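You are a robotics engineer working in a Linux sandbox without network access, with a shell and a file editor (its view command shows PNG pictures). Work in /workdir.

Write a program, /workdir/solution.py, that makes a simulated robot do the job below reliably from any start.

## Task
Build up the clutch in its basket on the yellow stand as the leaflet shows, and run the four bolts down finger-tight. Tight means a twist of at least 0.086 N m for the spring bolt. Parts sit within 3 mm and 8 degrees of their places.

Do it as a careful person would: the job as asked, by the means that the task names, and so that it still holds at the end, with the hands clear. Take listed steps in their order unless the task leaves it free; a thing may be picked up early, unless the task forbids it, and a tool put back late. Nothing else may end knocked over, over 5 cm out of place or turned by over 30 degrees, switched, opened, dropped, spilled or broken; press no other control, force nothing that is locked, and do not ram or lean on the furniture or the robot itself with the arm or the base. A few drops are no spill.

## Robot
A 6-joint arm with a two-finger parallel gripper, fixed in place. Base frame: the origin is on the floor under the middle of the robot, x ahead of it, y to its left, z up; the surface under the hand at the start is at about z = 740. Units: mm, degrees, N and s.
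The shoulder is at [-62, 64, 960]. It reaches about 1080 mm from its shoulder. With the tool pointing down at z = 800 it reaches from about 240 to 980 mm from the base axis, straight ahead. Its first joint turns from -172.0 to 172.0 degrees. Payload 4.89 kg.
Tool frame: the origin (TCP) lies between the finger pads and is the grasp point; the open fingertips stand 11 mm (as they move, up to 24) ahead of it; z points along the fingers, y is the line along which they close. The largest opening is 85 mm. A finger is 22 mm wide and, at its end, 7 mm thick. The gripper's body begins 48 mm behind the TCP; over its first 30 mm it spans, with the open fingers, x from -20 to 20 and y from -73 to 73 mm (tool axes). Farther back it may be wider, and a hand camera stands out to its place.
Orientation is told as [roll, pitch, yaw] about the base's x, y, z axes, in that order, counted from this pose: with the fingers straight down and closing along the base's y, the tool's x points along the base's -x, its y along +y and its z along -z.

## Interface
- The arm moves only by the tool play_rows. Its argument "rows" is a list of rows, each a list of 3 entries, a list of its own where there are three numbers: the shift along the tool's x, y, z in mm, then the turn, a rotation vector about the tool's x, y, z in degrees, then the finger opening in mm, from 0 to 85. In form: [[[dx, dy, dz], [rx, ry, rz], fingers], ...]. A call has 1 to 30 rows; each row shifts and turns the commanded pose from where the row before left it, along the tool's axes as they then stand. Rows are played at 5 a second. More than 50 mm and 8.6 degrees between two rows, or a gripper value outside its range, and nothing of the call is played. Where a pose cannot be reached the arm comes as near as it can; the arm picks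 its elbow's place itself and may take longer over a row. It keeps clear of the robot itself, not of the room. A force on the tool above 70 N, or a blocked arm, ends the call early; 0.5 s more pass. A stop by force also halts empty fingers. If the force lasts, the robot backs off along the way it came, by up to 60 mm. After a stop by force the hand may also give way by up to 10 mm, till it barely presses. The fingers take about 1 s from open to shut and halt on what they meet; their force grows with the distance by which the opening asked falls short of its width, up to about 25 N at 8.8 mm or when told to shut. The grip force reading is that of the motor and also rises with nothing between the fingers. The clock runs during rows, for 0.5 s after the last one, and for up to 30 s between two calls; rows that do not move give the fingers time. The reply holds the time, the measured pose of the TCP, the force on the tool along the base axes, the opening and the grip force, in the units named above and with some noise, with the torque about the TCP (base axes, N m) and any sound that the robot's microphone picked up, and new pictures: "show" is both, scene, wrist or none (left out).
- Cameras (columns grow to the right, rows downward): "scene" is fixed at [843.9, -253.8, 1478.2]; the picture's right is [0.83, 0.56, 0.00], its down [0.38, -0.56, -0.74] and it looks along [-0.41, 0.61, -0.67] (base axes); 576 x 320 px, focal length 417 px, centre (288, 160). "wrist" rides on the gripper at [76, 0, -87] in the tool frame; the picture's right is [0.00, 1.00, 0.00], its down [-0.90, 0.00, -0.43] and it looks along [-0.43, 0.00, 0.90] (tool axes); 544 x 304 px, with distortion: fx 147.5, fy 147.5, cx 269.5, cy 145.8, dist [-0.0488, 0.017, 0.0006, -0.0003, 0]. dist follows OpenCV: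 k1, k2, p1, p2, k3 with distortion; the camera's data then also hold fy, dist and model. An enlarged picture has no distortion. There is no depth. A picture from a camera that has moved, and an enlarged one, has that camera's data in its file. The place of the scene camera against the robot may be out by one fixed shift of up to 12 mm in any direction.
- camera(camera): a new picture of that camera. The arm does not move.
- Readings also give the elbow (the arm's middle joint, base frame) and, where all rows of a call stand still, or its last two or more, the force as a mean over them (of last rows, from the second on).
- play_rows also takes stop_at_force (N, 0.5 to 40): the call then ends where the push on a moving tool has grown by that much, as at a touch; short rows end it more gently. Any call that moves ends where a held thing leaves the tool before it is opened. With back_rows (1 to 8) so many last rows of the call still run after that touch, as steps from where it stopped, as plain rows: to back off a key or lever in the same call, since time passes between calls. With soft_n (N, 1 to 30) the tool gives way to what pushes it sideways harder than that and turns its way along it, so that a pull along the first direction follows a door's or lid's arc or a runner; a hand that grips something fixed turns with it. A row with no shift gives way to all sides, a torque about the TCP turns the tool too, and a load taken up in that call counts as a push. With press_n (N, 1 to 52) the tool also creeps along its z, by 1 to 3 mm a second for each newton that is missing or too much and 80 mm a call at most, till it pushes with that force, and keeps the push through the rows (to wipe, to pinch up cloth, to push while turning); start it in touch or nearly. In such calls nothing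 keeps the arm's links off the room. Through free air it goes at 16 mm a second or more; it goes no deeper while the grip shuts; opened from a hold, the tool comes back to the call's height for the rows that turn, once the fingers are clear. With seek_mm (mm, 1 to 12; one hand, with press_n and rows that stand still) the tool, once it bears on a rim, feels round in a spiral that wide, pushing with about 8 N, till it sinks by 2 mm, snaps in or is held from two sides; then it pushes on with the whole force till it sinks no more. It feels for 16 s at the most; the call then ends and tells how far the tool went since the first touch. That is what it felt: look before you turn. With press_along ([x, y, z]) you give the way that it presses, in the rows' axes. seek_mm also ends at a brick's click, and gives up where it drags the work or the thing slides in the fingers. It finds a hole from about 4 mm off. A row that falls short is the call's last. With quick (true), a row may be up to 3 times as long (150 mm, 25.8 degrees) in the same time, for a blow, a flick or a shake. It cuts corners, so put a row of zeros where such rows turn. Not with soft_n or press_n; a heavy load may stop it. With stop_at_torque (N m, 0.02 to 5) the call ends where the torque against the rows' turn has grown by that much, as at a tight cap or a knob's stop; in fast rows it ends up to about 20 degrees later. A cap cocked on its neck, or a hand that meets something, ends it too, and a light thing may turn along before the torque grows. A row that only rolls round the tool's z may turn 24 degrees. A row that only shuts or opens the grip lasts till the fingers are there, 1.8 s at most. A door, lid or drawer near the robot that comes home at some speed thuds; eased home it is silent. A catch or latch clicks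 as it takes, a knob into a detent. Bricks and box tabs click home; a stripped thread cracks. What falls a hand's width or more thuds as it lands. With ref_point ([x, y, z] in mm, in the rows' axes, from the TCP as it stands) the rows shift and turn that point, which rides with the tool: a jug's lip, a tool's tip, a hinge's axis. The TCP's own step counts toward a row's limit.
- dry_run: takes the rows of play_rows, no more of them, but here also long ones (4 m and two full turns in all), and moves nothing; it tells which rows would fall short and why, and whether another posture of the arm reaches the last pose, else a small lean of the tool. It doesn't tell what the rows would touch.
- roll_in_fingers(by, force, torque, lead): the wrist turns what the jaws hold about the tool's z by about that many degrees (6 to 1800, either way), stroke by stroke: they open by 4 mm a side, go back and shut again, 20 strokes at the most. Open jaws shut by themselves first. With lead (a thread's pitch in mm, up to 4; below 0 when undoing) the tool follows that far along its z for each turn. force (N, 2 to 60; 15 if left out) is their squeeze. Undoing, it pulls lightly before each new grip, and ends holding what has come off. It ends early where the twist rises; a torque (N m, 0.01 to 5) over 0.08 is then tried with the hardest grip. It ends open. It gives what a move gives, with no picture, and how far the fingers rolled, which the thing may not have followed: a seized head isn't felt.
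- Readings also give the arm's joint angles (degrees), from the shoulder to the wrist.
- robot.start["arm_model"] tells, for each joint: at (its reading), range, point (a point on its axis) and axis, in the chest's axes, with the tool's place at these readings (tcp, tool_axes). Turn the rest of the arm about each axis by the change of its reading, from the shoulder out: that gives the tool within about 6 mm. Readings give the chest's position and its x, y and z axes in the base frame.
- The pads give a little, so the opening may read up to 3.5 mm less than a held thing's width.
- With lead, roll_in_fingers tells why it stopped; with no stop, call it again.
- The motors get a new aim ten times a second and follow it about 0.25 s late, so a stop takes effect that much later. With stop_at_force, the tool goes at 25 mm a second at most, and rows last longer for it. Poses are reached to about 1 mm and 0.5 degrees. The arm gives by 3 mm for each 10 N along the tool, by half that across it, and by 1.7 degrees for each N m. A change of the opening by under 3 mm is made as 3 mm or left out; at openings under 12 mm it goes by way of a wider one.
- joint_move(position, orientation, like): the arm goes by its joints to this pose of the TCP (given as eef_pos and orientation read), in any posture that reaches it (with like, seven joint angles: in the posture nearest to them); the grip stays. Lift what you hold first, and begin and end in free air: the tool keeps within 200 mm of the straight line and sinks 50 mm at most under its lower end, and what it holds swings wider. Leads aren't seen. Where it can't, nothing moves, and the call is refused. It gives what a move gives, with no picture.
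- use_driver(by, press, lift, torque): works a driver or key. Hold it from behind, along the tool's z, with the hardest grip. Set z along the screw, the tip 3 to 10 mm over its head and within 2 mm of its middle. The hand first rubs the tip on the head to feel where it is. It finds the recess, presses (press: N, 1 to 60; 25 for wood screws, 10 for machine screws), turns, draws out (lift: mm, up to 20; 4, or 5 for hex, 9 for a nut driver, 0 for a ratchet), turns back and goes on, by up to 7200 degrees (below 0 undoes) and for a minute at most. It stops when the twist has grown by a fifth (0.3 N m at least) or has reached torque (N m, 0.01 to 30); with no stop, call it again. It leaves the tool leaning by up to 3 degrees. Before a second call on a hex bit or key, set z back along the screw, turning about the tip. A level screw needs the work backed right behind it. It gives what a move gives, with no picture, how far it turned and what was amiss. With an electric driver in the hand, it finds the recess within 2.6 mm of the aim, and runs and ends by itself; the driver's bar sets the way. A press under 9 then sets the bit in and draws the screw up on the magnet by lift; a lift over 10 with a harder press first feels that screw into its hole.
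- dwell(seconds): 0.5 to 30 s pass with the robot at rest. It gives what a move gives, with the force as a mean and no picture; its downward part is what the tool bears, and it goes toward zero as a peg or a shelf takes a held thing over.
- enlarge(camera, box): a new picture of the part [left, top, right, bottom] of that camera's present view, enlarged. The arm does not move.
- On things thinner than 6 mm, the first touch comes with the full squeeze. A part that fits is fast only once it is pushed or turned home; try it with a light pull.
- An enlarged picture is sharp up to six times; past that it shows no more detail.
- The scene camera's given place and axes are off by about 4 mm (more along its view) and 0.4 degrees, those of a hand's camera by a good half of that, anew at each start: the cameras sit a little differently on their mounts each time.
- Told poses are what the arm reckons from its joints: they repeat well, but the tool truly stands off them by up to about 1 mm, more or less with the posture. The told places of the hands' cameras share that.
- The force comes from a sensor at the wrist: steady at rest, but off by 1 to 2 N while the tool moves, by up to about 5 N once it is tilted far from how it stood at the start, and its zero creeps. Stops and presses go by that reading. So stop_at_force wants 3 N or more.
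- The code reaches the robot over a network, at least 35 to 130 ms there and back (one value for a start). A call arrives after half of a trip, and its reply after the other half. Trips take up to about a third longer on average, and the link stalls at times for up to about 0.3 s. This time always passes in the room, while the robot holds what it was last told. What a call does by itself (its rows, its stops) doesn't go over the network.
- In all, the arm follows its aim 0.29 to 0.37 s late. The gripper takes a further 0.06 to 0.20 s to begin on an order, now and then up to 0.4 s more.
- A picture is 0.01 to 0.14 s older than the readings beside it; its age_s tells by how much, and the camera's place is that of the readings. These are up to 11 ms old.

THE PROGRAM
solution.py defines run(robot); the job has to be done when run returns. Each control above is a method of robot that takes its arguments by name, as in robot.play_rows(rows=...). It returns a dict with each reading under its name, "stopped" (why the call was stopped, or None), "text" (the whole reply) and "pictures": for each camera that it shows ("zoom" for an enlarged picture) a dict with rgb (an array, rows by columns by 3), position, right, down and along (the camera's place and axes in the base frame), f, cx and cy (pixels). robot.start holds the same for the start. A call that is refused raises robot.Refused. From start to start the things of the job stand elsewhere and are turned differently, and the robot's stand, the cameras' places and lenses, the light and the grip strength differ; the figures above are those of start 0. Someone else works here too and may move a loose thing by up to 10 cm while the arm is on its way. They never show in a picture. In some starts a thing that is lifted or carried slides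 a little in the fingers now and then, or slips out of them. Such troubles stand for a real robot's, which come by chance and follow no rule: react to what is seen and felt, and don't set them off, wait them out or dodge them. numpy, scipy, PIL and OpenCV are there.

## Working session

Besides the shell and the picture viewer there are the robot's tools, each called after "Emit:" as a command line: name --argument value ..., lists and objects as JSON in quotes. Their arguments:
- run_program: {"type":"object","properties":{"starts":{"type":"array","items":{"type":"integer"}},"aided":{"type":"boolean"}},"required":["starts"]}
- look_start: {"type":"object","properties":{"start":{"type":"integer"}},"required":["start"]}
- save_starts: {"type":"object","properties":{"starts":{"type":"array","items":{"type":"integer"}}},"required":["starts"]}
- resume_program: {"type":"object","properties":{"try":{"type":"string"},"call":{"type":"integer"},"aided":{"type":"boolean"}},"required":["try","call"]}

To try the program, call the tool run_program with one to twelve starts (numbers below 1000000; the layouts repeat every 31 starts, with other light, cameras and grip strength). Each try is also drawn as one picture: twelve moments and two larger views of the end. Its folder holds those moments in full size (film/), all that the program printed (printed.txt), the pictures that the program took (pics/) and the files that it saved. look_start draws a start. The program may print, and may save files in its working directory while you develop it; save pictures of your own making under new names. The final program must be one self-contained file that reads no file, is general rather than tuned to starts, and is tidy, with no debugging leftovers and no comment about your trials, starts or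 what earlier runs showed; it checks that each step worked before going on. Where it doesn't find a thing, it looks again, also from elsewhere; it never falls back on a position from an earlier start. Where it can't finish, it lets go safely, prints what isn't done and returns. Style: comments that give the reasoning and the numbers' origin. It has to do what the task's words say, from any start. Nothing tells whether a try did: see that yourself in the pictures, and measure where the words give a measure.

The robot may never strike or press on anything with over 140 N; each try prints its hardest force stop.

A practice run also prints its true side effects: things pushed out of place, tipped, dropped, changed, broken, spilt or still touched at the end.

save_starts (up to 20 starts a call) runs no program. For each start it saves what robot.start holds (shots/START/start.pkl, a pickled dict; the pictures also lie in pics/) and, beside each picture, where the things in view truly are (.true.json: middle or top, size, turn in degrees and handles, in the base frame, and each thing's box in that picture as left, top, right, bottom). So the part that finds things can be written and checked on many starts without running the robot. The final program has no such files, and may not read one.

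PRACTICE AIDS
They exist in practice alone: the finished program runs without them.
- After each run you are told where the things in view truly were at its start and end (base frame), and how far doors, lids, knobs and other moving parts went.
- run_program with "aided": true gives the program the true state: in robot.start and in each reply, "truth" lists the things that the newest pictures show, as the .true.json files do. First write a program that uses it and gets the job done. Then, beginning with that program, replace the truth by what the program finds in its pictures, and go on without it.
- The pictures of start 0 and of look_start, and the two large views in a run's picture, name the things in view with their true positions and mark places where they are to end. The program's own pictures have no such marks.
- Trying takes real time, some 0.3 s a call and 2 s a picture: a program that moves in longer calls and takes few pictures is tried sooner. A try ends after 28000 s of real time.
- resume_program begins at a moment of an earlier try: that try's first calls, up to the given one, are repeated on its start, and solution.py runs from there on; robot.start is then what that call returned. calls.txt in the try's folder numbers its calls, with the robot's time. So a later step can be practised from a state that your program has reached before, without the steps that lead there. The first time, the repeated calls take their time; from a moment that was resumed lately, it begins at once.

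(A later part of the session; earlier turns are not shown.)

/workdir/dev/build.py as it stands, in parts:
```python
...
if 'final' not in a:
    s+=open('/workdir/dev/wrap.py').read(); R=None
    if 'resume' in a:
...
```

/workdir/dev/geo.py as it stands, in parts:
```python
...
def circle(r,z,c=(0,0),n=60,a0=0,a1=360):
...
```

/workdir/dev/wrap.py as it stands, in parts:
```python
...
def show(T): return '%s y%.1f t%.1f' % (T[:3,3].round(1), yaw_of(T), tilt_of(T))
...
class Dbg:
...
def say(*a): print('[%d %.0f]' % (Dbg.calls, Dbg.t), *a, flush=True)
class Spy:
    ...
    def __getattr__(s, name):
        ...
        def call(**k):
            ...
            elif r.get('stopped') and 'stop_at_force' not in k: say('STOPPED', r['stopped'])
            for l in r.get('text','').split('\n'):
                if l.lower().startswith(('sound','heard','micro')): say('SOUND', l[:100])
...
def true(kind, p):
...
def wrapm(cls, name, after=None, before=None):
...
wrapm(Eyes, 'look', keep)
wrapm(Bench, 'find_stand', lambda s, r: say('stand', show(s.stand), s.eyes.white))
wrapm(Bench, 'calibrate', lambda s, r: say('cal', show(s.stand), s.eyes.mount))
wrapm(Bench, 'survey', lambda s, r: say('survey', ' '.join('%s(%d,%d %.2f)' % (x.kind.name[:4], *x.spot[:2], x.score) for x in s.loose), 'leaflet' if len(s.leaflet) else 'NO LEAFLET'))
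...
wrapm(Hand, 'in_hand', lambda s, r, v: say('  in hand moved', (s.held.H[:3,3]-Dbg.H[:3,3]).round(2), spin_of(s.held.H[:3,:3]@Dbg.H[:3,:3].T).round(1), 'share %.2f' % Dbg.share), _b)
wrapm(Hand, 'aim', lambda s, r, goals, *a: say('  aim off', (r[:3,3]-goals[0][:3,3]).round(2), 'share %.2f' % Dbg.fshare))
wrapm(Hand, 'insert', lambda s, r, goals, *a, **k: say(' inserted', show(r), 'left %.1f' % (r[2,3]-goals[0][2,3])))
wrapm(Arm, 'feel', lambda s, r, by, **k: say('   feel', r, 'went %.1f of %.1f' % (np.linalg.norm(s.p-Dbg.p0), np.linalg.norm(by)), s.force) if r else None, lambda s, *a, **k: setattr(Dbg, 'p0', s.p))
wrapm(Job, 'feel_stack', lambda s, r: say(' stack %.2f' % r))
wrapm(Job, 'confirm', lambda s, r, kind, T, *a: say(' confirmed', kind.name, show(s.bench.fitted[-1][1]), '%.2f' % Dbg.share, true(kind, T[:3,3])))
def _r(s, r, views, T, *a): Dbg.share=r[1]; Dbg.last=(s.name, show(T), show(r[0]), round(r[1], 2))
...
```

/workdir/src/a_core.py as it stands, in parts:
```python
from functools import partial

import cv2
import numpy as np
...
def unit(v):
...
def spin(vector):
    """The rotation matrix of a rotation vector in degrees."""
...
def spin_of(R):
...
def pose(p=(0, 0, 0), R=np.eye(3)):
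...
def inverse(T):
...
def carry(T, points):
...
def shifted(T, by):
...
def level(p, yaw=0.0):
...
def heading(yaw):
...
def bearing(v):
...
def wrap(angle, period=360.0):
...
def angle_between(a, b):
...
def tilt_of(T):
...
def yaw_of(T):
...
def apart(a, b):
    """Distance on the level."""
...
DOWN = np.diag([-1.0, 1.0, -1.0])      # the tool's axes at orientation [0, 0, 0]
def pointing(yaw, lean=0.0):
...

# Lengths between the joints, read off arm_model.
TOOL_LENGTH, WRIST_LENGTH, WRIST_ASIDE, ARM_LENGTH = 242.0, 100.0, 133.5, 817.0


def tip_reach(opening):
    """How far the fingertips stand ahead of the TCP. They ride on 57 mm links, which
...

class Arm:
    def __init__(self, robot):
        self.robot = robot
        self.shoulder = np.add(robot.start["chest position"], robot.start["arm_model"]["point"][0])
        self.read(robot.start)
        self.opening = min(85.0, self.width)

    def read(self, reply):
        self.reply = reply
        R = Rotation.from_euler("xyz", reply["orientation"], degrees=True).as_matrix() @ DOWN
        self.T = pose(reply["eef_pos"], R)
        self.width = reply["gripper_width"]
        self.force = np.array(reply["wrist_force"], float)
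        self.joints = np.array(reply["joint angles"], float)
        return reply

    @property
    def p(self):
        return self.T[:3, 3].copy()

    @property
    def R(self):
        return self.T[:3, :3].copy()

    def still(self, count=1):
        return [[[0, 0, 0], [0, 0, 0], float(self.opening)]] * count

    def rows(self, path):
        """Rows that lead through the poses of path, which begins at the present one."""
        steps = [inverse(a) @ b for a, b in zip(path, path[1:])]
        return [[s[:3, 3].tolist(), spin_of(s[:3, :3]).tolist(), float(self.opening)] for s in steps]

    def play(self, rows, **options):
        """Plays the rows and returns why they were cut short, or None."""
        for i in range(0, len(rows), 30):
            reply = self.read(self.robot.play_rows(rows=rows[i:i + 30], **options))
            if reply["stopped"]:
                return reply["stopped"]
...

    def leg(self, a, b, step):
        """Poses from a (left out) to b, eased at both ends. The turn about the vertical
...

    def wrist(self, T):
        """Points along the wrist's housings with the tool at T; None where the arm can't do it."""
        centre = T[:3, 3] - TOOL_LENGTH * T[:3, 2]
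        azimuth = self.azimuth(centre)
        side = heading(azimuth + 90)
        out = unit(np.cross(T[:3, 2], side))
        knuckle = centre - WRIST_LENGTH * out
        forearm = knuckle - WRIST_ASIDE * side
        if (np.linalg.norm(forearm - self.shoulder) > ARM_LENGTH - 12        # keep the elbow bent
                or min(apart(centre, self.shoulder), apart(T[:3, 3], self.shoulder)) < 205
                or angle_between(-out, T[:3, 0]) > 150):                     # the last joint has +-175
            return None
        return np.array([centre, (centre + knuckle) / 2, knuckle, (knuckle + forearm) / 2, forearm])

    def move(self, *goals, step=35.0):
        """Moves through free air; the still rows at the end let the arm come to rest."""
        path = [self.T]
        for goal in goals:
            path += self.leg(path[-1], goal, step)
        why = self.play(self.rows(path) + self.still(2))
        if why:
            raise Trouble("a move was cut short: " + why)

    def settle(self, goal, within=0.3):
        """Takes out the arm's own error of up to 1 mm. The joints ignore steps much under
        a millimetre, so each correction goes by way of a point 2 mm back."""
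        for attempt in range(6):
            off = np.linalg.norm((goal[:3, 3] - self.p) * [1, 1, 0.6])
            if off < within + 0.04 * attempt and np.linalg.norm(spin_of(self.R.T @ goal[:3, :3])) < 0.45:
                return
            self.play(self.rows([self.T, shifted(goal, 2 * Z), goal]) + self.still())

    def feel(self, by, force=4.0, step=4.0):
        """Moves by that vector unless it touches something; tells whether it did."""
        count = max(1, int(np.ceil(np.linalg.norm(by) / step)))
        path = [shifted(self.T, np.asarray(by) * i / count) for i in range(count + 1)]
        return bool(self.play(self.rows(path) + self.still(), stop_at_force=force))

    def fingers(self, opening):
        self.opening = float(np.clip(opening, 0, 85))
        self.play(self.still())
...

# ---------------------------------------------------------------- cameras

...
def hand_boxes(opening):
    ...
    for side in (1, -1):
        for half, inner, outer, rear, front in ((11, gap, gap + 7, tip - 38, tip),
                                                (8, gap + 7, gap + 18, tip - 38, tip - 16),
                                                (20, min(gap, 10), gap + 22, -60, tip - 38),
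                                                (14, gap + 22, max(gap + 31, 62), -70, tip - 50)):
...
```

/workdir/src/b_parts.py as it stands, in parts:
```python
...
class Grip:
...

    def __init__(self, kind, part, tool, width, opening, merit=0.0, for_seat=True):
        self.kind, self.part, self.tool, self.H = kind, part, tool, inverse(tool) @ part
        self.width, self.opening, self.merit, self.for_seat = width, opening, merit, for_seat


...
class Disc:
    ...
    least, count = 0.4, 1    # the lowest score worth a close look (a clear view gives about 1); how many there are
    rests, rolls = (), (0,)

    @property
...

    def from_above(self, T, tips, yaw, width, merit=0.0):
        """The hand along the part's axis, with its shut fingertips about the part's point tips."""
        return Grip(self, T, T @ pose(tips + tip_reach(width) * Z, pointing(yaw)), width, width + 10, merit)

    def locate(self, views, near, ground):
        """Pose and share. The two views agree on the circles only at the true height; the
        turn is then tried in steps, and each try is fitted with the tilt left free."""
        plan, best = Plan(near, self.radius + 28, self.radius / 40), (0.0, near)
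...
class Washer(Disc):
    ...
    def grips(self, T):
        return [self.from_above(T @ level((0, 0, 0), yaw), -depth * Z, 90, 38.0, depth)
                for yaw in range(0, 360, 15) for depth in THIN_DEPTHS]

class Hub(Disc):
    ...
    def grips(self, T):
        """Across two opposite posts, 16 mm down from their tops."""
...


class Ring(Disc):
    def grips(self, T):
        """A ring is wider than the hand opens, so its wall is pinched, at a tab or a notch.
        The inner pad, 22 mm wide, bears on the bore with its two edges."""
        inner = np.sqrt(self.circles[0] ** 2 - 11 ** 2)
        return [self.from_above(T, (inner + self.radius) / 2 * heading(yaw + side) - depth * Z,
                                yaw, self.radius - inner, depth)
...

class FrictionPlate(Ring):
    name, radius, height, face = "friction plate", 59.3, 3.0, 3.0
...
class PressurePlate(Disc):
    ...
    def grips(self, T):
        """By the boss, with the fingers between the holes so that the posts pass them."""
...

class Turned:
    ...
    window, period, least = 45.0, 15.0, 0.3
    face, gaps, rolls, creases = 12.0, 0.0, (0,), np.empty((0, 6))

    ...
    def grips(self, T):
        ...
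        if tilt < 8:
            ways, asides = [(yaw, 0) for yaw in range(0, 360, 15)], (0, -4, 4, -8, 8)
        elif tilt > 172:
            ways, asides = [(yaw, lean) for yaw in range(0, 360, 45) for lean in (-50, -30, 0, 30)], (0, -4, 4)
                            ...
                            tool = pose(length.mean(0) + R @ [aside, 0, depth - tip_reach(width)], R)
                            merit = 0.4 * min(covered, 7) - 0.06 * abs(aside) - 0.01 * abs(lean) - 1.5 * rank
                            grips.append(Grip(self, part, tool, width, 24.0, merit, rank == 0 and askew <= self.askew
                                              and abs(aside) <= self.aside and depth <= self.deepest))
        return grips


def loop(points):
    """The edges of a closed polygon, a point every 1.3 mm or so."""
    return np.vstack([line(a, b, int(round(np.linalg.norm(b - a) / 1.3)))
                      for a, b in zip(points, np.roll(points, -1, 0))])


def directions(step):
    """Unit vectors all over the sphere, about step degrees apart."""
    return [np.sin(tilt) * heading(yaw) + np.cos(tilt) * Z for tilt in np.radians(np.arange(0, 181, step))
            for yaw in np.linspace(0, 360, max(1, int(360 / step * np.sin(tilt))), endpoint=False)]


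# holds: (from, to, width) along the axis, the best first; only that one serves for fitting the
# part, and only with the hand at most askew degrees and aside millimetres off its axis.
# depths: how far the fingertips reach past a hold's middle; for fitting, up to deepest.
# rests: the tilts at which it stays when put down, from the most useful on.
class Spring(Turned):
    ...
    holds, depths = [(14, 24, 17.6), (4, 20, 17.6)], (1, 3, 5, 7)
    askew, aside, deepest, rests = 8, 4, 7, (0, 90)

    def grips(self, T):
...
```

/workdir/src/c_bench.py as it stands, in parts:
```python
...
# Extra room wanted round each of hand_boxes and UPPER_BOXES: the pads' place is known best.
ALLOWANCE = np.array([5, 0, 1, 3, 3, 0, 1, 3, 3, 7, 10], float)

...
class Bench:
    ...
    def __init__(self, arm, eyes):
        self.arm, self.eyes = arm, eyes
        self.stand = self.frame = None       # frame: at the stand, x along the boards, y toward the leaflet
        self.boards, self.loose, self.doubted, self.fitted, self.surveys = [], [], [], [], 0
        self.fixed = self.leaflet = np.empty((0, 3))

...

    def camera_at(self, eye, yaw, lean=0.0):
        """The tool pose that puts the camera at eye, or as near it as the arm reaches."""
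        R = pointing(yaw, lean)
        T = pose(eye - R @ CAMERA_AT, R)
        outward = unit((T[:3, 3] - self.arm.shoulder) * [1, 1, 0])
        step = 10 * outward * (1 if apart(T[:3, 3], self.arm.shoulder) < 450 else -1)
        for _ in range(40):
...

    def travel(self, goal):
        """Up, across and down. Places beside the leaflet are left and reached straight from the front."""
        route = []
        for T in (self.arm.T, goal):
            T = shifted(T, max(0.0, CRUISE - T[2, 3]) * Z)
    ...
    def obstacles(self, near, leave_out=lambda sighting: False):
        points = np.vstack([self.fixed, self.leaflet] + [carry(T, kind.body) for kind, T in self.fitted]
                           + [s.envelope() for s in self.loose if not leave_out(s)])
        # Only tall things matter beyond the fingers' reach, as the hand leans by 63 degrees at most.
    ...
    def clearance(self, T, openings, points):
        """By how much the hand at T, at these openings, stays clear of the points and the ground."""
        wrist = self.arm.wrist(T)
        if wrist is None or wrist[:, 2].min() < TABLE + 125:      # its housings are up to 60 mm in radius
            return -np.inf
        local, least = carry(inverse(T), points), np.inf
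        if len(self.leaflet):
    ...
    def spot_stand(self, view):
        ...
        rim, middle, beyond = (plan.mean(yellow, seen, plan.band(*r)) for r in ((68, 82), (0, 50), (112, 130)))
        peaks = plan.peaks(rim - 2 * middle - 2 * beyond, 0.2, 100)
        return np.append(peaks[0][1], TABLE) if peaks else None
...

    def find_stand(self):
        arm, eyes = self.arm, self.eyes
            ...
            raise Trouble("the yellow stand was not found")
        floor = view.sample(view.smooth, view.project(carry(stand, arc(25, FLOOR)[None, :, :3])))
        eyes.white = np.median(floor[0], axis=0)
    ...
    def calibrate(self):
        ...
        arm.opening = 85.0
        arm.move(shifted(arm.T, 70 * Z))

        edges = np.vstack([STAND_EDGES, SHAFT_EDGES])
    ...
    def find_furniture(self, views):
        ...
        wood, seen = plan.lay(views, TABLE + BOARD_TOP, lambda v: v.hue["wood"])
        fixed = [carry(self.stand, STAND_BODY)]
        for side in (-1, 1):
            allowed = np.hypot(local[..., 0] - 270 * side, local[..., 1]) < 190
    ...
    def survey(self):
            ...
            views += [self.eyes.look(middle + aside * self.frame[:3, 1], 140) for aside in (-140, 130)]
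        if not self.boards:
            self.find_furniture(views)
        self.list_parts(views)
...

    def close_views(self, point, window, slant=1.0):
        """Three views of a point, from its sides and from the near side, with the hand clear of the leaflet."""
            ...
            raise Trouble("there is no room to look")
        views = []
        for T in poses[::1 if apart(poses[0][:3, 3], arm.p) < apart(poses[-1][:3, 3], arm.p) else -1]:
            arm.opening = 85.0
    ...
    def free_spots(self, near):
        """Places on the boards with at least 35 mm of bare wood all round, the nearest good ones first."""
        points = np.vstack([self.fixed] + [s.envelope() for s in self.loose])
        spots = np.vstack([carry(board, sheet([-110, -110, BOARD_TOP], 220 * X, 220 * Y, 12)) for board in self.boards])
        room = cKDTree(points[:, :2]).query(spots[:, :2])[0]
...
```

```bash
cd /workdir; python3 - <<'E'
p='src/a_core.py'; s=open(p).read()
old=s[s.index("# Lengths between the joints"):s.index("def tip_reach")]
s=s.replace(old,'''# Lengths between the joints, read off arm_model.
UPPER_ARM, FOREARM, WRIST_ASIDE, WRIST_LENGTH, TOOL_LENGTH = 425.0, 392.0, 133.5, 100.0, 242.0


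''')
old=s[s.index("class Arm:"):s.index("    def leg(self")]
s=s.replace(old,'''class Arm:
    """T is the tool's measured pose, aim the commanded one, from which rows count."""

    def __init__(self, robot):
        self.robot = robot
        self.shoulder = np.add(robot.start["chest position"], robot.start["arm_model"]["point"][0])
        self.read(robot.start)
        self.aim, self.opening = self.T, min(85.0, self.width)

    def read(self, reply):
        R = Rotation.from_euler("xyz", reply["orientation"], degrees=True).as_matrix() @ DOWN
        self.T, self.width = pose(reply["eef_pos"], R), reply["gripper_width"]
        self.force = np.array(reply["wrist_force"], float)
        return reply

    @property
    def p(self):
        return self.T[:3, 3].copy()

    def play(self, path, rest=1, **options):
        """Goes through the poses of path and rests for some rows. Returns why it stopped, or None."""
        path = list(path) + [path[-1] if path else self.aim] * rest
        for i in range(0, len(path), 30):
            poses = [self.aim] + path[i:i + 30]
            steps = [inverse(a) @ b for a, b in zip(poses, poses[1:])]
            reply = self.read(self.robot.play_rows(
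                rows=[[s[:3, 3].tolist(), spin_of(s[:3, :3]).tolist(), float(self.opening)] for s in steps],
                **options))
            short = any(name.startswith("out of reach") for name in reply)
            self.aim = self.T if short or reply["stopped"] else poses[-1]
            if reply["stopped"]:
                return reply["stopped"]
            if short:
                raise Trouble("a pose was out of reach")
        return None

''')
old=s[s.index("    def wrist(self, T):"):s.index("# ---------------------------------------------------------------- cameras")]
s=s.replace(old,'''    def wrist(self, T):
        """Points along the wrist's housings with the tool at T, and where the arm can't do it,
        whether that is too far (1) or too near (-1)."""
        centre = T[:3, 3] - TOOL_LENGTH * T[:3, 2]
        azimuth = self.azimuth(centre)
        side = heading(azimuth + 90)
        knuckle = centre - WRIST_LENGTH * unit(np.cross(T[:3, 2], side))
        forearm = knuckle - WRIST_ASIDE * side
        span = np.linalg.norm(forearm - self.shoulder)
        cosine = np.clip((UPPER_ARM ** 2 + span ** 2 - FOREARM ** 2) / (2 * UPPER_ARM * span), -1, 1)
        forward = 90 - np.degrees(np.arccos(cosine) + np.arctan2(forearm[2] - self.shoulder[2],
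                                                                 (forearm - self.shoulder) @ heading(azimuth)))
        # The robot keeps off its own body, which (by dry_run) leaves a span of 152 mm at least
        # and lets the upper arm lean back by 16 degrees, less once the first joint is past 68.
        near = (span < 157 or forward < -14.5 + 0.34 * max(0.0, azimuth - 68)
                or min(apart(centre, self.shoulder), apart(T[:3, 3], self.shoulder)) < 235)
        points = np.array([centre, (centre + knuckle) / 2, knuckle, (knuckle + forearm) / 2, forearm])
        return points, 1 if span > UPPER_ARM + FOREARM - 6 else -int(near)

    def within_reach(self, T):
        """T, moved toward or away from the robot as far as the arm needs."""
        outward = unit((T[:3, 3] - self.shoulder) * [1, 1, 0])
        for _ in range(200):
            beyond = self.wrist(T)[1]
            if not beyond:
                break
            T = shifted(T, -3 * beyond * outward)
        return T

    def move(self, *goals, step=35.0):
        """Moves through free air, skirting what the arm can't reach, and comes to rest."""
        path = []
        for start, goal in zip((self.aim,) + goals, goals):
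            for T in map(self.within_reach, self.leg(start, goal, step)):
                last = path[-1] if path else self.aim
                count = int(np.linalg.norm(T[:3, 3] - last[:3, 3]) / 45) + 1
                path += [shifted(T, (last - T)[:3, 3] * i / count) for i in reversed(range(count))]
        why = self.play(path, rest=2)
        if why:
            raise Trouble("a move was cut short: " + why)

    def rise(self, by, step=7.0):
        self.move(shifted(self.aim, by * Z), step=step)

    def move_exactly(self, goal):
        """The joints' play leaves about 0.4 mm, at times 1 mm. They ignore very small steps,
        so a correction goes by way of a point 3 mm higher."""
        self.move(goal, step=8)
        for _ in range(2):
            if apart(goal[:3, 3], self.p) > 0.45:
                aim = shifted(self.aim, (goal[:3, 3] - self.p) * [0.7, 0.7, 0])
                self.play([shifted(aim, 3 * Z), aim])

    def feel(self, by, force=4.0, step=4.0):
        """Moves by that vector unless it touches something; tells whether it did."""
        count = max(1, int(np.ceil(np.linalg.norm(by) / step)))
        return bool(self.play([shifted(self.aim, np.asarray(by) * (i + 1) / count) for i in range(count)],
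                              stop_at_force=force))

    def fingers(self, opening):
        self.opening = float(np.clip(opening, 0, 85))
        self.play([])
        return self.width


''')
s=s.replace('''        for half, inner, outer, rear, front in ((11, gap, gap + 7, tip - 38, tip),
''','''        for half, inner, outer, rear, front in ((11, gap, gap + 7, tip - 38, tip),
                                                (8, gap + 7, gap + 12, tip - 38, tip - 10),
''')
open(p,'w').write(s)

p='src/b_parts.py'; s=open(p).read()
old=s[s.index("    def from_above("):s.index("    def locate(self, views, near, ground):\n        \"\"\"Pose and share. The two views")]
s=s.replace(old,'''    def from_above(self, T, tips, yaw, width, merit=0.0):
        """Holds along the part's axis, with the shut fingertips about the part's point tips.
        At the limits of the arm's reach the hand has to lean a little."""
        return [Grip(self, T, T @ pose(tips, pointing(yaw) @ spin(lean)) @ pose(-tip_reach(width) * Z),
                     width, width + 10, merit - 0.6 * np.linalg.norm(lean)) for lean in self.leans]

''')
s=s.replace("    rests, rolls = (), (0,)\n","    rests, rolls, leans = (), (0,), (0 * Y, 6 * Y, -6 * Y, 12 * Y, -12 * Y)\n")
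s=s.replace('''        return [self.from_above(T @ level((0, 0, 0), yaw), -depth * Z, 90, 38.0, depth)
                for yaw in range(0, 360, 15) for depth in THIN_DEPTHS]''','''        return [grip for yaw in range(0, 360, 15) for depth in THIN_DEPTHS
                for grip in self.from_above(T @ level((0, 0, 0), yaw), -depth * Z, 90, 38.0, depth)]''')
s=s.replace('''        return [self.from_above(T, (POST_TOP - 16) * Z, yaw, 63.0) for yaw in range(45, 360, 90)]''','''        return [grip for yaw in range(45, 360, 90) for grip in self.from_above(T, (POST_TOP - 16) * Z, yaw, 63.0)]''')
s=s.replace('''        return [self.from_above(T, 11 * Z, yaw, 22.0) for yaw in range(0, 360, 90)]''','''        return [grip for yaw in range(0, 360, 90) for grip in self.from_above(T, 11 * Z, yaw, 22.0)]''')
s=s.replace('''class Ring(Disc):
''','''class Ring(Disc):
    leans = Disc.leans + (5 * X, -5 * X)

''')
old=s[s.index("        return [self.from_above(T, (inner + self.radius)"):s.index("class FrictionPlate")]
s=s.replace(old,'''        return [grip for yaw in range(0, 360, 45) for side in (-90, 90) for depth in THIN_DEPTHS
                for grip in self.from_above(T, (inner + self.radius) / 2 * heading(yaw + side) - depth * Z,
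                                            yaw, self.radius - inner, depth)]


''')
s=s.replace('''            ways, asides = [(yaw, 0) for yaw in range(0, 360, 15)], (0, -4, 4, -8, 8)
''','''            ways = [(yaw, lean) for yaw in range(0, 360, 15) for lean in (0, -15, 15, -30, 30, -45)]
            asides = (0, -4, 4, -8, 8)
''')
s=s.replace("merit = 0.4 * min(covered, 7) - 0.06 * abs(aside) - 0.01 * abs(lean) - 1.5 * rank","merit = (0.4 * min(covered, 7) - 0.06 * abs(aside) - 0.01 * (abs(lean) + askew)\n                                     - 1.5 * rank)")
s=s.replace('''                                              and abs(aside) <= self.aside and depth <= self.deepest))
        return grips
''','''                                              and abs(aside) <= self.aside and depth <= self.deepest))
        return grips

    def rough_grips(self, T):
        """Holds on the part's middle from any side, good enough to carry it to a better place as it lies."""
        grips, middle = [], carry(T, self.middle)
        for yaw, lean in product(range(0, 360, 15), (0, -30, 30, -45, 42, -58)):
            R = pointing(yaw, lean)
            body = (carry(T, self.body) - middle) @ R
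            sides = body[[body[:, 1].argmin(), body[:, 1].argmax()]]
            width, centre = sides[1, 1] - sides[0, 1], sides.mean(0)
            skew = np.hypot(*(sides[1] - sides[0])[[0, 2]]) / width
            if min(angle_between(R[:, 1], T[:3, 2]), angle_between(-R[:, 1], T[:3, 2])) < 8 and self.flat_ends:
                centre, skew = np.zeros(3), 0.0
            for depth in (1.5, 3, 5):
                tool = pose(middle + R @ (centre + (depth - tip_reach(width)) * Z), R)
                grips.append(Grip(self, T, tool, width, width + 8, 0.3 * depth - 3 * skew - 0.01 * abs(lean), False, True))
        return grips
''')
s=s.replace("face, gaps, rolls, creases = 12.0, 0.0, (0,), np.empty((0, 6))","gaps, rolls, creases, flat_ends = 0.0, (0,), np.empty((0, 6)), False")
s=s.replace("    askew, aside, deepest, rests = 8, 4, 7, (0, 90)\n","    askew, aside, deepest, rests, flat_ends = 8, 4, 7, (0, 90), True\n")
s=s.replace('''merit=0.0, for_seat=True):
        self.kind, self.part, self.tool, self.H = kind, part, tool, inverse(tool) @ part
        self.width, self.opening, self.merit, self.for_seat = width, opening, merit, for_seat
''','''merit=0.0, for_seat=True, rough=False):
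        self.kind, self.part, self.tool, self.H = kind, part, tool, inverse(tool) @ part
        self.width, self.opening, self.merit, self.for_seat, self.rough = width, opening, merit, for_seat, rough
''')
s=s.replace('''    def from_above(self''','''    def rough_grips(self, T):
        return []

    def from_above(self''')
open(p,'w').write(s)
s=open('src/a_core.py').read().replace("from functools import partial\n","from functools import partial\nfrom itertools import product\n"); open('src/a_core.py','w').write(s)

p='src/c_bench.py'; s=open(p).read()
s=s.replace("ALLOWANCE = np.array([5, 0, 1, 3, 3, 0, 1, 3, 3, 7, 10], float)","ALLOWANCE = np.array([5, 0, 0, 1, 3, 3, 0, 0, 1, 3, 3, 7, 10], float)")
old=s[s.index("    def camera_at("):s.index("    def travel(")]
s=s.replace(old,'''    def camera_at(self, eye, yaw, lean=0.0):
        """The tool pose that puts the camera at eye."""
        R = pointing(yaw, lean)
        return pose(eye - R @ CAMERA_AT, R)

''')
s=s.replace("for T in (self.arm.T, goal):","for T in (self.arm.aim, goal):")
s=s.replace('''        points = np.vstack([self.fixed, self.leaflet] + [carry(T, kind.body) for kind, T in self.fitted]
                           + [s.envelope() for s in self.loose if not leave_out(s)])''','''        clutch = np.vstack([STAND_BODY] + [carry(T, kind.body) for kind, T in self.fitted])
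        points = np.vstack([self.fixed, self.leaflet, carry(self.stand, clutch)]
                           + [s.envelope() for s in self.loose if not leave_out(s)])''')
s=s.replace('''        wrist = self.arm.wrist(T)
        if wrist is None or wrist[:, 2].min() < TABLE + 125:      # its housings are up to 60 mm in radius
            return -np.inf
''','''        wrist, beyond = self.arm.wrist(T)
        if beyond or wrist[:, 2].min() < TABLE + 125:                  # its housings are up to 60 mm in radius
            return -np.inf
        if angle_between(wrist[2] - wrist[0], T[:3, 0]) > 150:         # the last joint has +-175 degrees
            return -np.inf
''')
s=s.replace("peaks = plan.peaks(rim - 2 * middle - 2 * beyond, 0.2, 100)","peaks = plan.peaks(rim - 2 * middle - 2 * beyond, 0.05, 100)")
old=s[s.index("    def find_stand("):s.index("        floor = view.sample")]
s=s.replace(old,'''    def stand_near(self, guess):
        """Looks down on the guess from 430 mm. Returns the stand's pose, a wide and a near view; else None."""
        self.arm.move(self.camera_at(guess + 430 * Z, self.arm.azimuth(guess)))
        wide = self.eyes.look(guess, 1000)
        guess = self.spot_stand(wide)
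        if guess is not None:
            view, plan = self.eyes.look(guess, 150), Plan(guess, 140, 1.5)
            score, stand = best_square(plan, *plan.lay([view], TABLE + 12, lambda v: v.hue["gold"]),
                                       75, range(0, 90, 2), 6)
            if score > 0.3:
                return stand, wide, view
        return None

    def follow_stand(self):
        """The stand is not fixed to the table. Finds it again, with what is in it, if it has been shifted."""
        self.arm.rise(max(0.0, CRUISE + 60 - self.arm.p[2]), step=35)
        found = self.stand_near(self.stand[:3, 3])
        if not found:
            raise Trouble("the yellow stand is lost from sight")
        stand, _, view = found
        stand = level([*stand[:2, 3], self.stand[2, 3]], yaw_of(self.stand) + wrap(yaw_of(stand) - yaw_of(self.stand), 90))
        self.stand, _ = fit([view], STAND_EDGES, stand, [5, 5, 0.01, 0.01, 0.01, 3], (5, 3, 1.5))

    def find_stand(self):
        arm, eyes = self.arm, self.eyes
        arm.opening = 85.0
        arm.rise(max(0.0, TABLE + 340 - arm.p[2]), step=35)      # the leaflet stands 270 mm high
        found = next(filter(None, (self.stand_near(guess) for guess in self.stand_guesses() if guess is not None)), None)
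        if not found:
            raise Trouble("the yellow stand was not found")
        stand, wide, view = found
''')
s=s.replace("        self.stand = self.frame\n","        self.stand = self.frame\n        self.calibrate()\n")
s=s.replace("        arm.move(shifted(arm.T, 70 * Z))\n","        arm.rise(70, step=25)\n")
s=s.replace('''        fixed = [carry(self.stand, STAND_BODY)]
''','''        self.boards, fixed = [], []
''')
s=s.replace("        if not self.boards:\n            self.find_furniture(views)","        if not len(self.fixed):\n            self.find_furniture(views)")
old=s[s.index("    def close_views("):s.index("        views = []\n        for T in poses[::1")]
s=s.replace(old,'''    def close_views(self, point, window):
        """Three views of a point, from its sides and from the near side. The hand is turned to keep
        clear of the leaflet, and tipped about the point where the arm can't reach over it."""
        arm, options = self.arm, []
        points, across = self.obstacles(point), heading(bearing(point - arm.shoulder) + 90)
        ways = product((0, 12, -12, 24, -24, -34, -44), (0, -45, 45, -90, 90, -135, 135))
        for tip, turn in sorted(ways, key=lambda way: abs(way[0]) + abs(way[1]) / 8):
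            yaw = arm.azimuth(point) + turn
            tipped = pose(point, spin(tip * across)) @ pose(-point)
            poses = [tipped @ self.camera_at(np.append(point[:2], EYE_LEVEL) + aside * heading(yaw + 90) - back * heading(yaw), yaw)
                     for aside, back in ((-85, 0), (0, 70), (85, 0))]
            options.append((min(self.clearance(T, [85.0], points) for T in poses), poses))
            if options[-1][0] > 6:
                break
        room, poses = max(options, key=lambda option: option[0])
        if room < 0:
            raise Trouble("there is no room to look")
''')
s=s.replace("        points = np.vstack([self.fixed] + [s.envelope() for s in self.loose])\n        spots","        points = np.vstack([self.fixed, carry(self.stand, STAND_BODY)] + [s.envelope() for s in self.loose])\n        spots")
open(p,'w').write(s)
E
cat > src/d_job.py <<'E'


# ---------------------------------------------------------------- taking up and putting down

LEANS = (-62.0, 42.0)      # farther over, the gripper's body or the camera comes down on the bench
ROOM = 3.0                 # more room than this round the fingers is no gain
HOVER = 24.0               # from this high the camera sees past a held part to what lies under it


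def lowest_finger(R, width):
    """The height of the fingers' lowest corner over the TCP, with the tool's axes at R."""
    boxes = hand_boxes(width)
    return np.minimum(boxes[:, 0] * R[2], boxes[:, 1] * R[2]).sum(1).min()


def ways_to_rest(grip):
    """[(rank, lean)]: the hand's leans at which a held small part can be set down in one of its
    rests. The last way leaves it as it lay."""
    kind, ways = grip.kind, []
    upright = np.degrees(np.arctan2(-grip.H[0, 2], -grip.H[2, 2]))
    for (rank, rest), side in product(enumerate(() if grip.rough else kind.rests), (-1, 1)):
        wanted = wrap(upright + side * rest)
        lean = float(np.clip(wanted, *LEANS))
        if abs(lean - wanted) < 3.5:
            R = pointing(0, lean)
            if lowest_finger(R, grip.width) > (carry(grip.H, kind.body) @ R[2]).min() + 0.8:
                ways.append((rank, lean))
    return ways + [(len(kind.rests), np.degrees(np.arctan2(-grip.tool[2, 0], -grip.tool[2, 2])))]


class Hand:
    def __init__(self, bench):
        self.bench, self.arm, self.eyes = bench, bench.arm, bench.eyes
        self.held = None       # the Grip in use
        self.missed = []       # tool poses that got no hold

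    def fetch(self, kind):
        """Ends holding such a part so that it can be fitted. One that lies badly is first set down
        better on a free spot; a bolt that stands on its head needs that twice."""
        bench = self.bench
        if not any(s.kind is kind for s in bench.loose):
            bench.survey()
        sighting = max((s for s in bench.loose if s.kind is kind), key=lambda s: s.score, default=None)
        if sighting is None:
            raise Trouble("no %s is in sight" % kind.name)
        for _ in range(5):
            bench.loose.remove(sighting)
            self.pick(self.choose_grip(kind, *self.inspect(sighting)))
            if self.held.for_seat:
                return
            sighting = self.set_down()
        raise Trouble("the %s does not come to lie well" % kind.name)

    def inspect(self, sighting):
        kind, bench = sighting.kind, self.bench
        views = bench.close_views(sighting.spot, kind.window)
        T, share = kind.locate(views, sighting.spot, bench.ground)
        if share < 0.55:
            bench.doubted.append(sighting)
            raise Trouble("no %s is where one was seen" % kind.name)
        if isinstance(kind, Disc) and tilt_of(T) < 2.5:
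            T = level(T[:3, 3], yaw_of(T))
        return T, views

    def choose_grip(self, kind, T, views):
        """The best hold with room for the hand. One that needs a change of grip counts much less."""
        bench, middle, options = self.bench, carry(T, kind.middle), []
        points = np.vstack([bench.neighbours(kind, T, views), bench.obstacles(
            middle, lambda s: isinstance(s.kind, Turned) and apart(s.spot, middle) < kind.window - 12)])
        for grip in kind.grips(T) + kind.rough_grips(T):
            merit = grip.merit - 0.3 * self.twist(grip.tool) - 3 * sum(
                np.linalg.norm(tool[:3, 3] - grip.tool[:3, 3]) < 6
                and np.linalg.norm(spin_of(tool[:3, :3].T @ grip.tool[:3, :3])) < 20 for tool in self.missed)
            if not grip.for_seat:
                merit -= 4 + 5 * min(ways_to_rest(grip))[0]
            options.append((merit, grip))
        best, chosen = -np.inf, None
        for merit, grip in sorted(options, key=lambda option: -option[0]):
            if merit + ROOM <= best:
                break
            if not self.arm.wrist(shifted(grip.tool, 32 * Z))[1]:
                room = bench.clearance(grip.tool, (grip.width, grip.opening), points)
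                if room > 0 and merit + min(room, ROOM) > best:
                    best, chosen = merit + min(room, ROOM), grip
        if chosen is None:
            bench.doubted.append(Sighting(kind, middle, 0.0))
            raise Trouble("there is no room to grip the %s" % kind.name)
        return chosen

    def twist(self, tool):
        """How far the wrist is turned from the middle of its range, in quarter turns."""
        return abs(wrap(bearing(tool[:3, 1]) - 90 - self.arm.azimuth(tool[:3, 3]))) / 90

    def pick(self, grip):
        """A last look from just above shows whether the part is still there, and takes out
        the error that the arm has in this posture."""
        arm, kind = self.arm, grip.kind
        up = grip.part[:3, 2] if isinstance(kind, Disc) else Z
        arm.opening = max(grip.opening, 40.0)
        self.bench.travel(shifted(grip.tool, 32 * up))
        middle = carry(grip.part, kind.middle)
        view = self.eyes.look(middle, kind.radius + 14)
        T, share = max((kind.refit([view], grip.part @ level((0, 0, 0), roll), [2, 2, 0.1, 0.3, 0.3, 0.5])
                        for roll in kind.rolls), key=lambda t: t[1])
        if share < 0.45:
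            raise Trouble("the %s has moved" % kind.name)
        tool = shifted(grip.tool, carry(T, kind.middle) - middle)
        arm.opening = grip.opening
        arm.move_exactly(shifted(tool, 24 * up))
        arm.feel(-24 * up)
        left = (arm.p - tool[:3, 3]) @ up
        self.missed.append(grip.tool)
        if left > 1.5:
            raise Trouble("the fingers met something on their way to the %s" % kind.name)
        grip.H = shifted(grip.H, -left * up @ tool[:3, :3])
        if not (3 if grip.rough else grip.width - 3.5) < arm.fingers(0) < grip.width + 3.5:
            raise Trouble("the fingers did not close on the %s" % kind.name)
        self.missed.pop()
        self.held, grip.width = grip, arm.width
        arm.rise(24, step=6)

    def in_hand(self, view):
        """Takes the held part's pose from a picture, since it shifts as the fingers shut and may slide."""
        grip, arm = self.held, self.arm
        if abs(arm.width - grip.width) > 3.5:
            raise Trouble("the %s has slipped" % grip.kind.name)
        T, share = grip.kind.refit([view], arm.T @ grip.H, [1.5, 1.5, 0.7, 2, 2, 3])
        if share < 0.45:
            raise Trouble("the %s has slid in the fingers" % grip.kind.name)
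        grip.H = inverse(arm.T) @ T

    def let_go(self, by=7.0):
        """Opens just enough and rises straight up."""
        arm, self.held = self.arm, None
        arm.fingers(arm.width + by)
        arm.rise(28)

    def resting_place(self):
        """The tool pose that sets the held small part down, with room to take it up again."""
        grip, bench, options = self.held, self.bench, []
        kind = grip.kind
        rank, lean = min(ways_to_rest(grip), key=lambda way: (way[0], abs(way[1])))
        for spot in bench.free_spots(self.bench.stand[:3, 3]):
            points = bench.obstacles(spot)
            for yaw in range(0, 360, 30):
                T = pose(R=pointing(yaw, lean)) @ grip.H
                T = shifted(T, spot - [*carry(T, kind.middle)[:2], carry(T, kind.body)[:, 2].min()])
                R = pointing(bearing(T[:3, 2]), -50) if tilt_of(T) > 20 else pointing(self.arm.azimuth(spot))
                tools = [T @ inverse(grip.H), pose(spot + 14 * Z - 22 * R[:, 2], R)]
                room = min(bench.clearance(shifted(tool, up * Z), [26.0], points) for tool in tools for up in (2, 35))
                options.append((min(room, 8) - max(map(self.twist, tools)) - apart(spot, self.arm.p) / 300, tools[0]))
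        merit, tool = max(options, key=lambda option: option[0], default=(-np.inf, None))
        if merit < -6:
            raise Trouble("there is no free spot for the %s" % kind.name)
        return tool

    def set_down(self):
        """Puts a small part on a free spot and a large one back where it was."""
        arm, grip = self.arm, self.held
        kind = grip.kind
        tool = grip.part @ inverse(grip.H) if isinstance(kind, Disc) else self.resting_place()
        self.bench.travel(shifted(tool, HOVER * Z))
        if not arm.feel(-(HOVER - 3) * Z):
            arm.feel(-9 * Z, force=3.0, step=1.0)
        sighting = Sighting(kind, carry(arm.T @ grip.H, kind.middle), 2.0)
        self.bench.loose.append(sighting)
        self.let_go()
        return sighting

    def recover(self):
        """Gets the hand up and empty after a mishap."""
        arm = self.arm
        if self.held and arm.width < 1.5:
            self.held = None
        if not self.held and arm.opening == 0:
            arm.fingers(arm.width + 7 if arm.width > 1.5 else 14)
        arm.rise(max(0.0, CRUISE - arm.p[2]), step=12)
        if self.held:
            self.set_down()

    # ---- fitting

    def aim(self, goals, height, mark, window):
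        """Brings the held part that high over one of the goals and returns the goal as a picture
        from there shows it. mark = (pose, edges) of what the part is to go on. Goals and mark
        are given in the stand's frame."""
        grip, bench = self.held, self.bench

        def hover(goal):
            return shifted(bench.stand @ goal, height * Z) @ inverse(grip.H)
        for _ in range(2):
            goal = max(goals, key=lambda goal: min(bench.clearance(hover(goal), [grip.opening], bench.leaflet), 10)
                       - self.twist(hover(goal)))
            bench.travel(hover(goal))
            view = self.eyes.look(carry(bench.stand @ goal, 0.7 * height * Z), window)
            self.in_hand(view)
            T, share = fit([view], mark[1], bench.stand @ mark[0], [1.5, 1.5, 0.01, 0.01, 0.01, 0.3], (3, 1.5, 0.6))
            if share > 0.35:
                return T @ inverse(mark[0]) @ goal
            bench.follow_stand()
        raise Trouble("the %s's place can't be made out" % grip.kind.name)

    def insert(self, goals, entry, mark, window, slack=2.0, beyond=2.0):
        """Lowers the held part to a goal, whose guide it meets entry mm higher up. Where it
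        stops over slack mm short, it is lifted off and tried again a little to one side.
        Returns the part's pose in the stand's frame."""
        arm, grip = self.arm, self.held
        nudges = [np.zeros(3)] + [1.3 * heading(yaw) for yaw in (0, 180, 60, 240, 120, 300)]
        for count in (1, len(nudges)):
            tool = self.aim(goals, entry + HOVER, mark, window) @ inverse(grip.H)
            for nudge in nudges[:count]:
                arm.move_exactly(shifted(tool, (entry + 8) * Z + nudge))
                arm.feel(-(entry + 8 + beyond) * Z, step=3.0)
                if arm.p[2] - tool[2, 3] < slack:
                    return inverse(self.bench.stand) @ arm.T @ grip.H
                arm.rise(tool[2, 3] + entry + 8 - arm.p[2], step=5)
        raise Trouble("the %s does not go on" % grip.kind.name)


# ---------------------------------------------------------------- the job
# Poses in the clutch are given in the stand's frame.

STAND_MARK = (np.eye(4), STAND_EDGES)


def turns(T, step):
    return [T @ level((0, 0, 0), yaw) for yaw in range(0, 360, step)]


class Job:
    def __init__(self, robot):
        self.arm = Arm(robot)
        self.eyes = Eyes(self.arm)
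        self.bench = Bench(self.arm, self.eyes)
        self.hand = Hand(self.bench)
        self.hub = self.plate = self.bolt = None

    def steps(self):
        """In the leaflet's order."""
        steps = [("find the stand", self.bench.find_stand), ("find the parts", self.bench.survey),
                 ("fit the thrust washer", self.fit_washer), ("fit the hub", self.fit_hub)]
        height = FLOOR + WASHER.height + HUB.face
        for kind in (FRICTION, STEEL, FRICTION, STEEL, FRICTION):
            steps.append(("fit a " + kind.name, partial(self.fit_ring, kind, height)))
            height += kind.height
        steps += [("fit the pressure plate", partial(self.fit_plate, height)),
                  ("find the small parts", self.bench.survey)]
        steps += [("fit a spring", partial(self.fit_spring, post)) for post in range(4)]
        for post in (0, 2, 1, 3):
            steps += [("set a bolt in its post", partial(self.set_bolt, post)),
                      ("run a bolt down", partial(self.run_down, post))]
        return steps + [("fit the lifter pin", self.fit_pin)]

    def at_post(self, post, z):
        """A pose on that post's axis, z over the hub's underside, with x along the posts' circle."""
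        return self.hub @ level(POSTS[post] + z * Z, bearing(POSTS[post]) + 90)

    def look_in(self, radius, height):
        """Two views into the basket."""
        bench, views = self.bench, []
        point = carry(bench.stand, height * Z)
        for turn in (-45, 45):
            yaw = self.arm.azimuth(point) + turn
            self.arm.opening = 85.0
            bench.travel(bench.camera_at(np.append(point[:2], EYE_LEVEL + 10) - 45 * heading(yaw), yaw))
            views.append(self.eyes.look(point, radius))
        return views

    def confirm(self, kind, seat, views, within=1.5):
        """Books the part as fitted if the views show it on its seat, and returns its pose."""
        bench = self.bench
        T = bench.stand @ seat
        seen, share = kind.refit(views, T, [2, 2, 1.5, 1, 1, 3])
        if share < 0.4 or abs(seen[2, 3] - T[2, 3]) > within:
            raise Trouble("the %s is not seen in its place" % kind.name)
        seen = inverse(bench.stand) @ seen
        bench.fitted.append((kind, level([*seen[:2, 3], seat[2, 3]], yaw_of(seen))))
        return bench.fitted[-1][1]

    def fit_washer(self):
        self.hand.fetch(WASHER)
        # The fingertips reach the floor first, which leaves the washer up to 2 mm over it.
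        self.hand.insert(turns(pose((FLOOR + 1) * Z), 45), SHAFT_TOP - FLOOR, STAND_MARK, 100, slack=3.5)
        self.hand.let_go()
        self.confirm(WASHER, pose(FLOOR * Z), self.look_in(35, FLOOR))

    def fit_hub(self):
        self.hand.fetch(HUB)
        seat = pose((FLOOR + WASHER.height) * Z)
        T = self.hand.insert(turns(seat, 90), RIM - seat[2, 3], STAND_MARK, 100)
        self.hand.let_go(9)
        self.hub = self.confirm(HUB, level(seat[:3, 3], yaw_of(T)), self.look_in(60, 55))

    def fit_ring(self, kind, height):
        """The fingers don't fit between hub and basket with a ring in them, so it is let go just over
        them, in line with the basket's slots (friction) or the hub's ribs (steel), and slides home.
        The inner finger has to be between two posts."""
        hand = self.hand
        hand.fetch(kind)
        H = hand.held.H
        guide, top = (np.eye(4), self.hub[2, 3] + DRUM_TOP) if kind is FRICTION else (self.hub, RIM)
        below = max(0.0, inverse(H)[2, 3] * -1 - lowest_finger(H[:3, :3].T, hand.held.width))
        turn = 45 * round(bearing(H[1, :3]) / 45)
        goal = level([*guide[:2, 3], top + 0.7 + below], yaw_of(guide) - turn)
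        hand.insert(turns(goal, 90), 4, STAND_MARK, 100, beyond=0.0)
        hand.let_go(6)
        self.confirm(kind, level([*guide[:2, 3], height], yaw_of(guide)), self.look_in(62, height))

    def fit_plate(self, height):
        self.hand.fetch(PLATE)
        seat = level([*self.hub[:2, 3], height], yaw_of(self.hub))
        self.hand.insert(turns(seat, 90), self.hub[2, 3] + POST_TOP - height, STAND_MARK, 100)
        self.hand.let_go()
        views, stand = self.look_in(60, 60), self.bench.stand
        self.plate = self.confirm(PLATE, seat, views)
        self.hub = inverse(stand) @ fit(views, POST_EDGES, stand @ self.hub, [1, 1, 0.01, 0.01, 0.01, 2], (2, 1, 0.5))[0]

    def post_mark(self, post):
        return self.at_post(post, POST_TOP), np.vstack([arc(3.15, 0, 24), arc(4.5, 0, 24)])

    def fit_spring(self, post):
        self.hand.fetch(SPRING)
        seat = self.at_post(post, 25)
        self.hand.insert(turns(seat, 180), POST_TOP - 25, self.post_mark(post), 32)
        self.hand.let_go()
        self.confirm(SPRING, seat, [self.eyes.look(carry(self.bench.stand @ seat, SPRING.middle), 25)], 2.5)

    def set_bolt(self, post):
        self.hand.fetch(BOLT)
        goal = self.at_post(post, POST_TOP - 3)
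        T = self.hand.insert(turns(goal, 180), 3, self.post_mark(post), 32, beyond=12)
        self.hand.let_go()
        self.bolt = self.confirm(BOLT, shifted(goal, (T[2, 3] - goal[2, 3]) * Z),
                                 [self.eyes.look(carry(self.bench.stand @ goal, BOLT.middle), 25)], 2.5)

    def run_down(self, post):
        arm = self.arm
        bolt = self.bench.stand @ level([*self.at_post(post, 0)[:2, 3], self.bolt[2, 3]], yaw_of(self.bolt))
        spot = carry(bolt, (18.5 + tip_reach(12)) * Z)
        azimuth = arm.azimuth(spot)
        tool = pose(spot, pointing(azimuth + wrap(yaw_of(bolt) - 90 - azimuth, 60)))
        arm.opening = 22.0
        self.bench.travel(shifted(tool, 24 * Z))
        arm.move_exactly(shifted(tool, 14 * Z))
        arm.feel(-14 * Z)
        for _ in range(4):
            reply = arm.read(arm.robot.roll_in_fingers(by=1800, force=15, torque=0.13, lead=1.0))
            if reply["stopped"]:
                break
        arm.aim, arm.opening = arm.T, arm.width
        arm.rise(28)

    def fit_pin(self):
        self.hand.fetch(PIN)
        # The fingers pass between the bolts' heads but not their flanges, so the pin drops its last 8 mm.
        seat = shifted(self.plate, 10 * Z)
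        self.hand.insert(turns(shifted(seat, 8 * Z), 90), 4, (self.plate, BOSS_EDGES), 32, beyond=0.0)
        self.hand.let_go(4)
        self.confirm(PIN, seat, self.look_in(25, 70))

    def attempt(self, step):
        """Tries a step until it has worked; returns the last trouble if it never does."""
        trouble = None
        for _ in range(TRIES):
            try:
                if trouble:
                    print("Trying again: %s." % trouble)
                    self.hand.recover()
                return step()
            except (Trouble, self.arm.robot.Refused) as error:
                trouble = error
        return trouble

    def run(self):
        steps = self.steps()
        while steps:
            trouble = self.attempt(steps[0][1])
            if trouble:
                print("Stopped, as %s. Not done: %s." % (trouble, ", ".join(name for name, _ in steps)))
                self.attempt(self.hand.recover)
                break
            steps.pop(0)
        self.attempt(partial(self.arm.rise, 60, 25))


TRIES = 8


def run(robot):
    Job(robot).run()
E
python3 - <<'E'
p='/workdir/dev/wrap.py'; s=open(p).read()
s=s.replace("wrapm(Job, 'feel_stack', lambda s, r: say(' stack %.2f' % r))\n","wrapm(Bench, 'follow_stand', lambda s, r: say(' FOLLOWED stand', show(s.stand)))\nTRIES=3\n")
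s=s.replace("(r[:3,3]-goals[0][:3,3]).round(2)","(r[:3,3]-(s.bench.stand@goals[0])[:3,3]).round(2)")
s=s.replace("show(s.bench.fitted[-1][1]), '%.2f' % Dbg.share, true(kind, T[:3,3])","Dbg.last[2], '%.2f' % Dbg.share, true(kind, (s.bench.stand@T)[:3,3])")
s=s.replace("wrapm(Bench, 'find_stand', lambda s, r: say('stand', show(s.stand), s.eyes.white))\n","")
s=s.replace("            for l in r.get('text'","            if name=='play_rows':\n                for n in r:\n                    if n.startswith('out of reach'): say('SHORT', r[n], r['eef_pos'], r['joint angles'])\n            for l in r.get('text'")
open(p,'w').write(s)
E
cat > dev/x2.py <<'E'
import re
def run(robot):
    arm=Arm(robot); sh=arm.shoulder; rng=np.random.default_rng(0); n=0; stats={}
    def rows(path):
        st=[inverse(a)@b for a,b in zip(path,path[1:])]
        return [[s[:3,3].tolist(),spin_of(s[:3,:3]).tolist(),85.] for s in st]
    while n<500:
        az=rng.uniform(-10,150); z=rng.choice([775,800,830,880,940,1000,1090]); turn=rng.uniform(-150,150); lean=rng.choice([0,0,-15,15,-30,30,-45,42,-60])
        far=rng.random()<.35
        T=arm.within_reach(pose(sh*[1,1,0]+(1200 if far else 140)*heading(az)+z*Z,pointing(az+turn-(8 if far else 25),lean)))
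        w,b=arm.wrist(T)
        if b or w[:,2].min()<865 or angle_between(w[2]-w[0],T[:3,0])>150: continue
        n+=1
        a=sh*[1,1,0]+560*heading(az)+950*Z; mid=pose(sh*[1,1,0]+560*heading((az+bearing(arm.p-sh))/2)+950*Z,pointing((az+bearing(arm.p-sh))/2))
        A=pose(a,pointing(az-14)); B=arm.leg(A,pose(a,T[:3,:3]),50)
        r=robot.dry_run(rows=rows([arm.T,mid,A,B[len(B)//2],B[-1],T]))
        m=re.search(r'row (\d): ([^;]*); short by ([\d.]+) mm and ([\d.]+)',r['text'])
        if m: print('az %.0f r %.0f z %.0f turn %.0f lean %.0f j1 %.0f'%(az,apart(T[:3,3],sh),z,turn,lean,arm.azimuth(w[0])),m[1],m[2][-22:],m[3],m[4])
E
python3 dev/build.py extra=dev/x2.py
```

```text
91643
```

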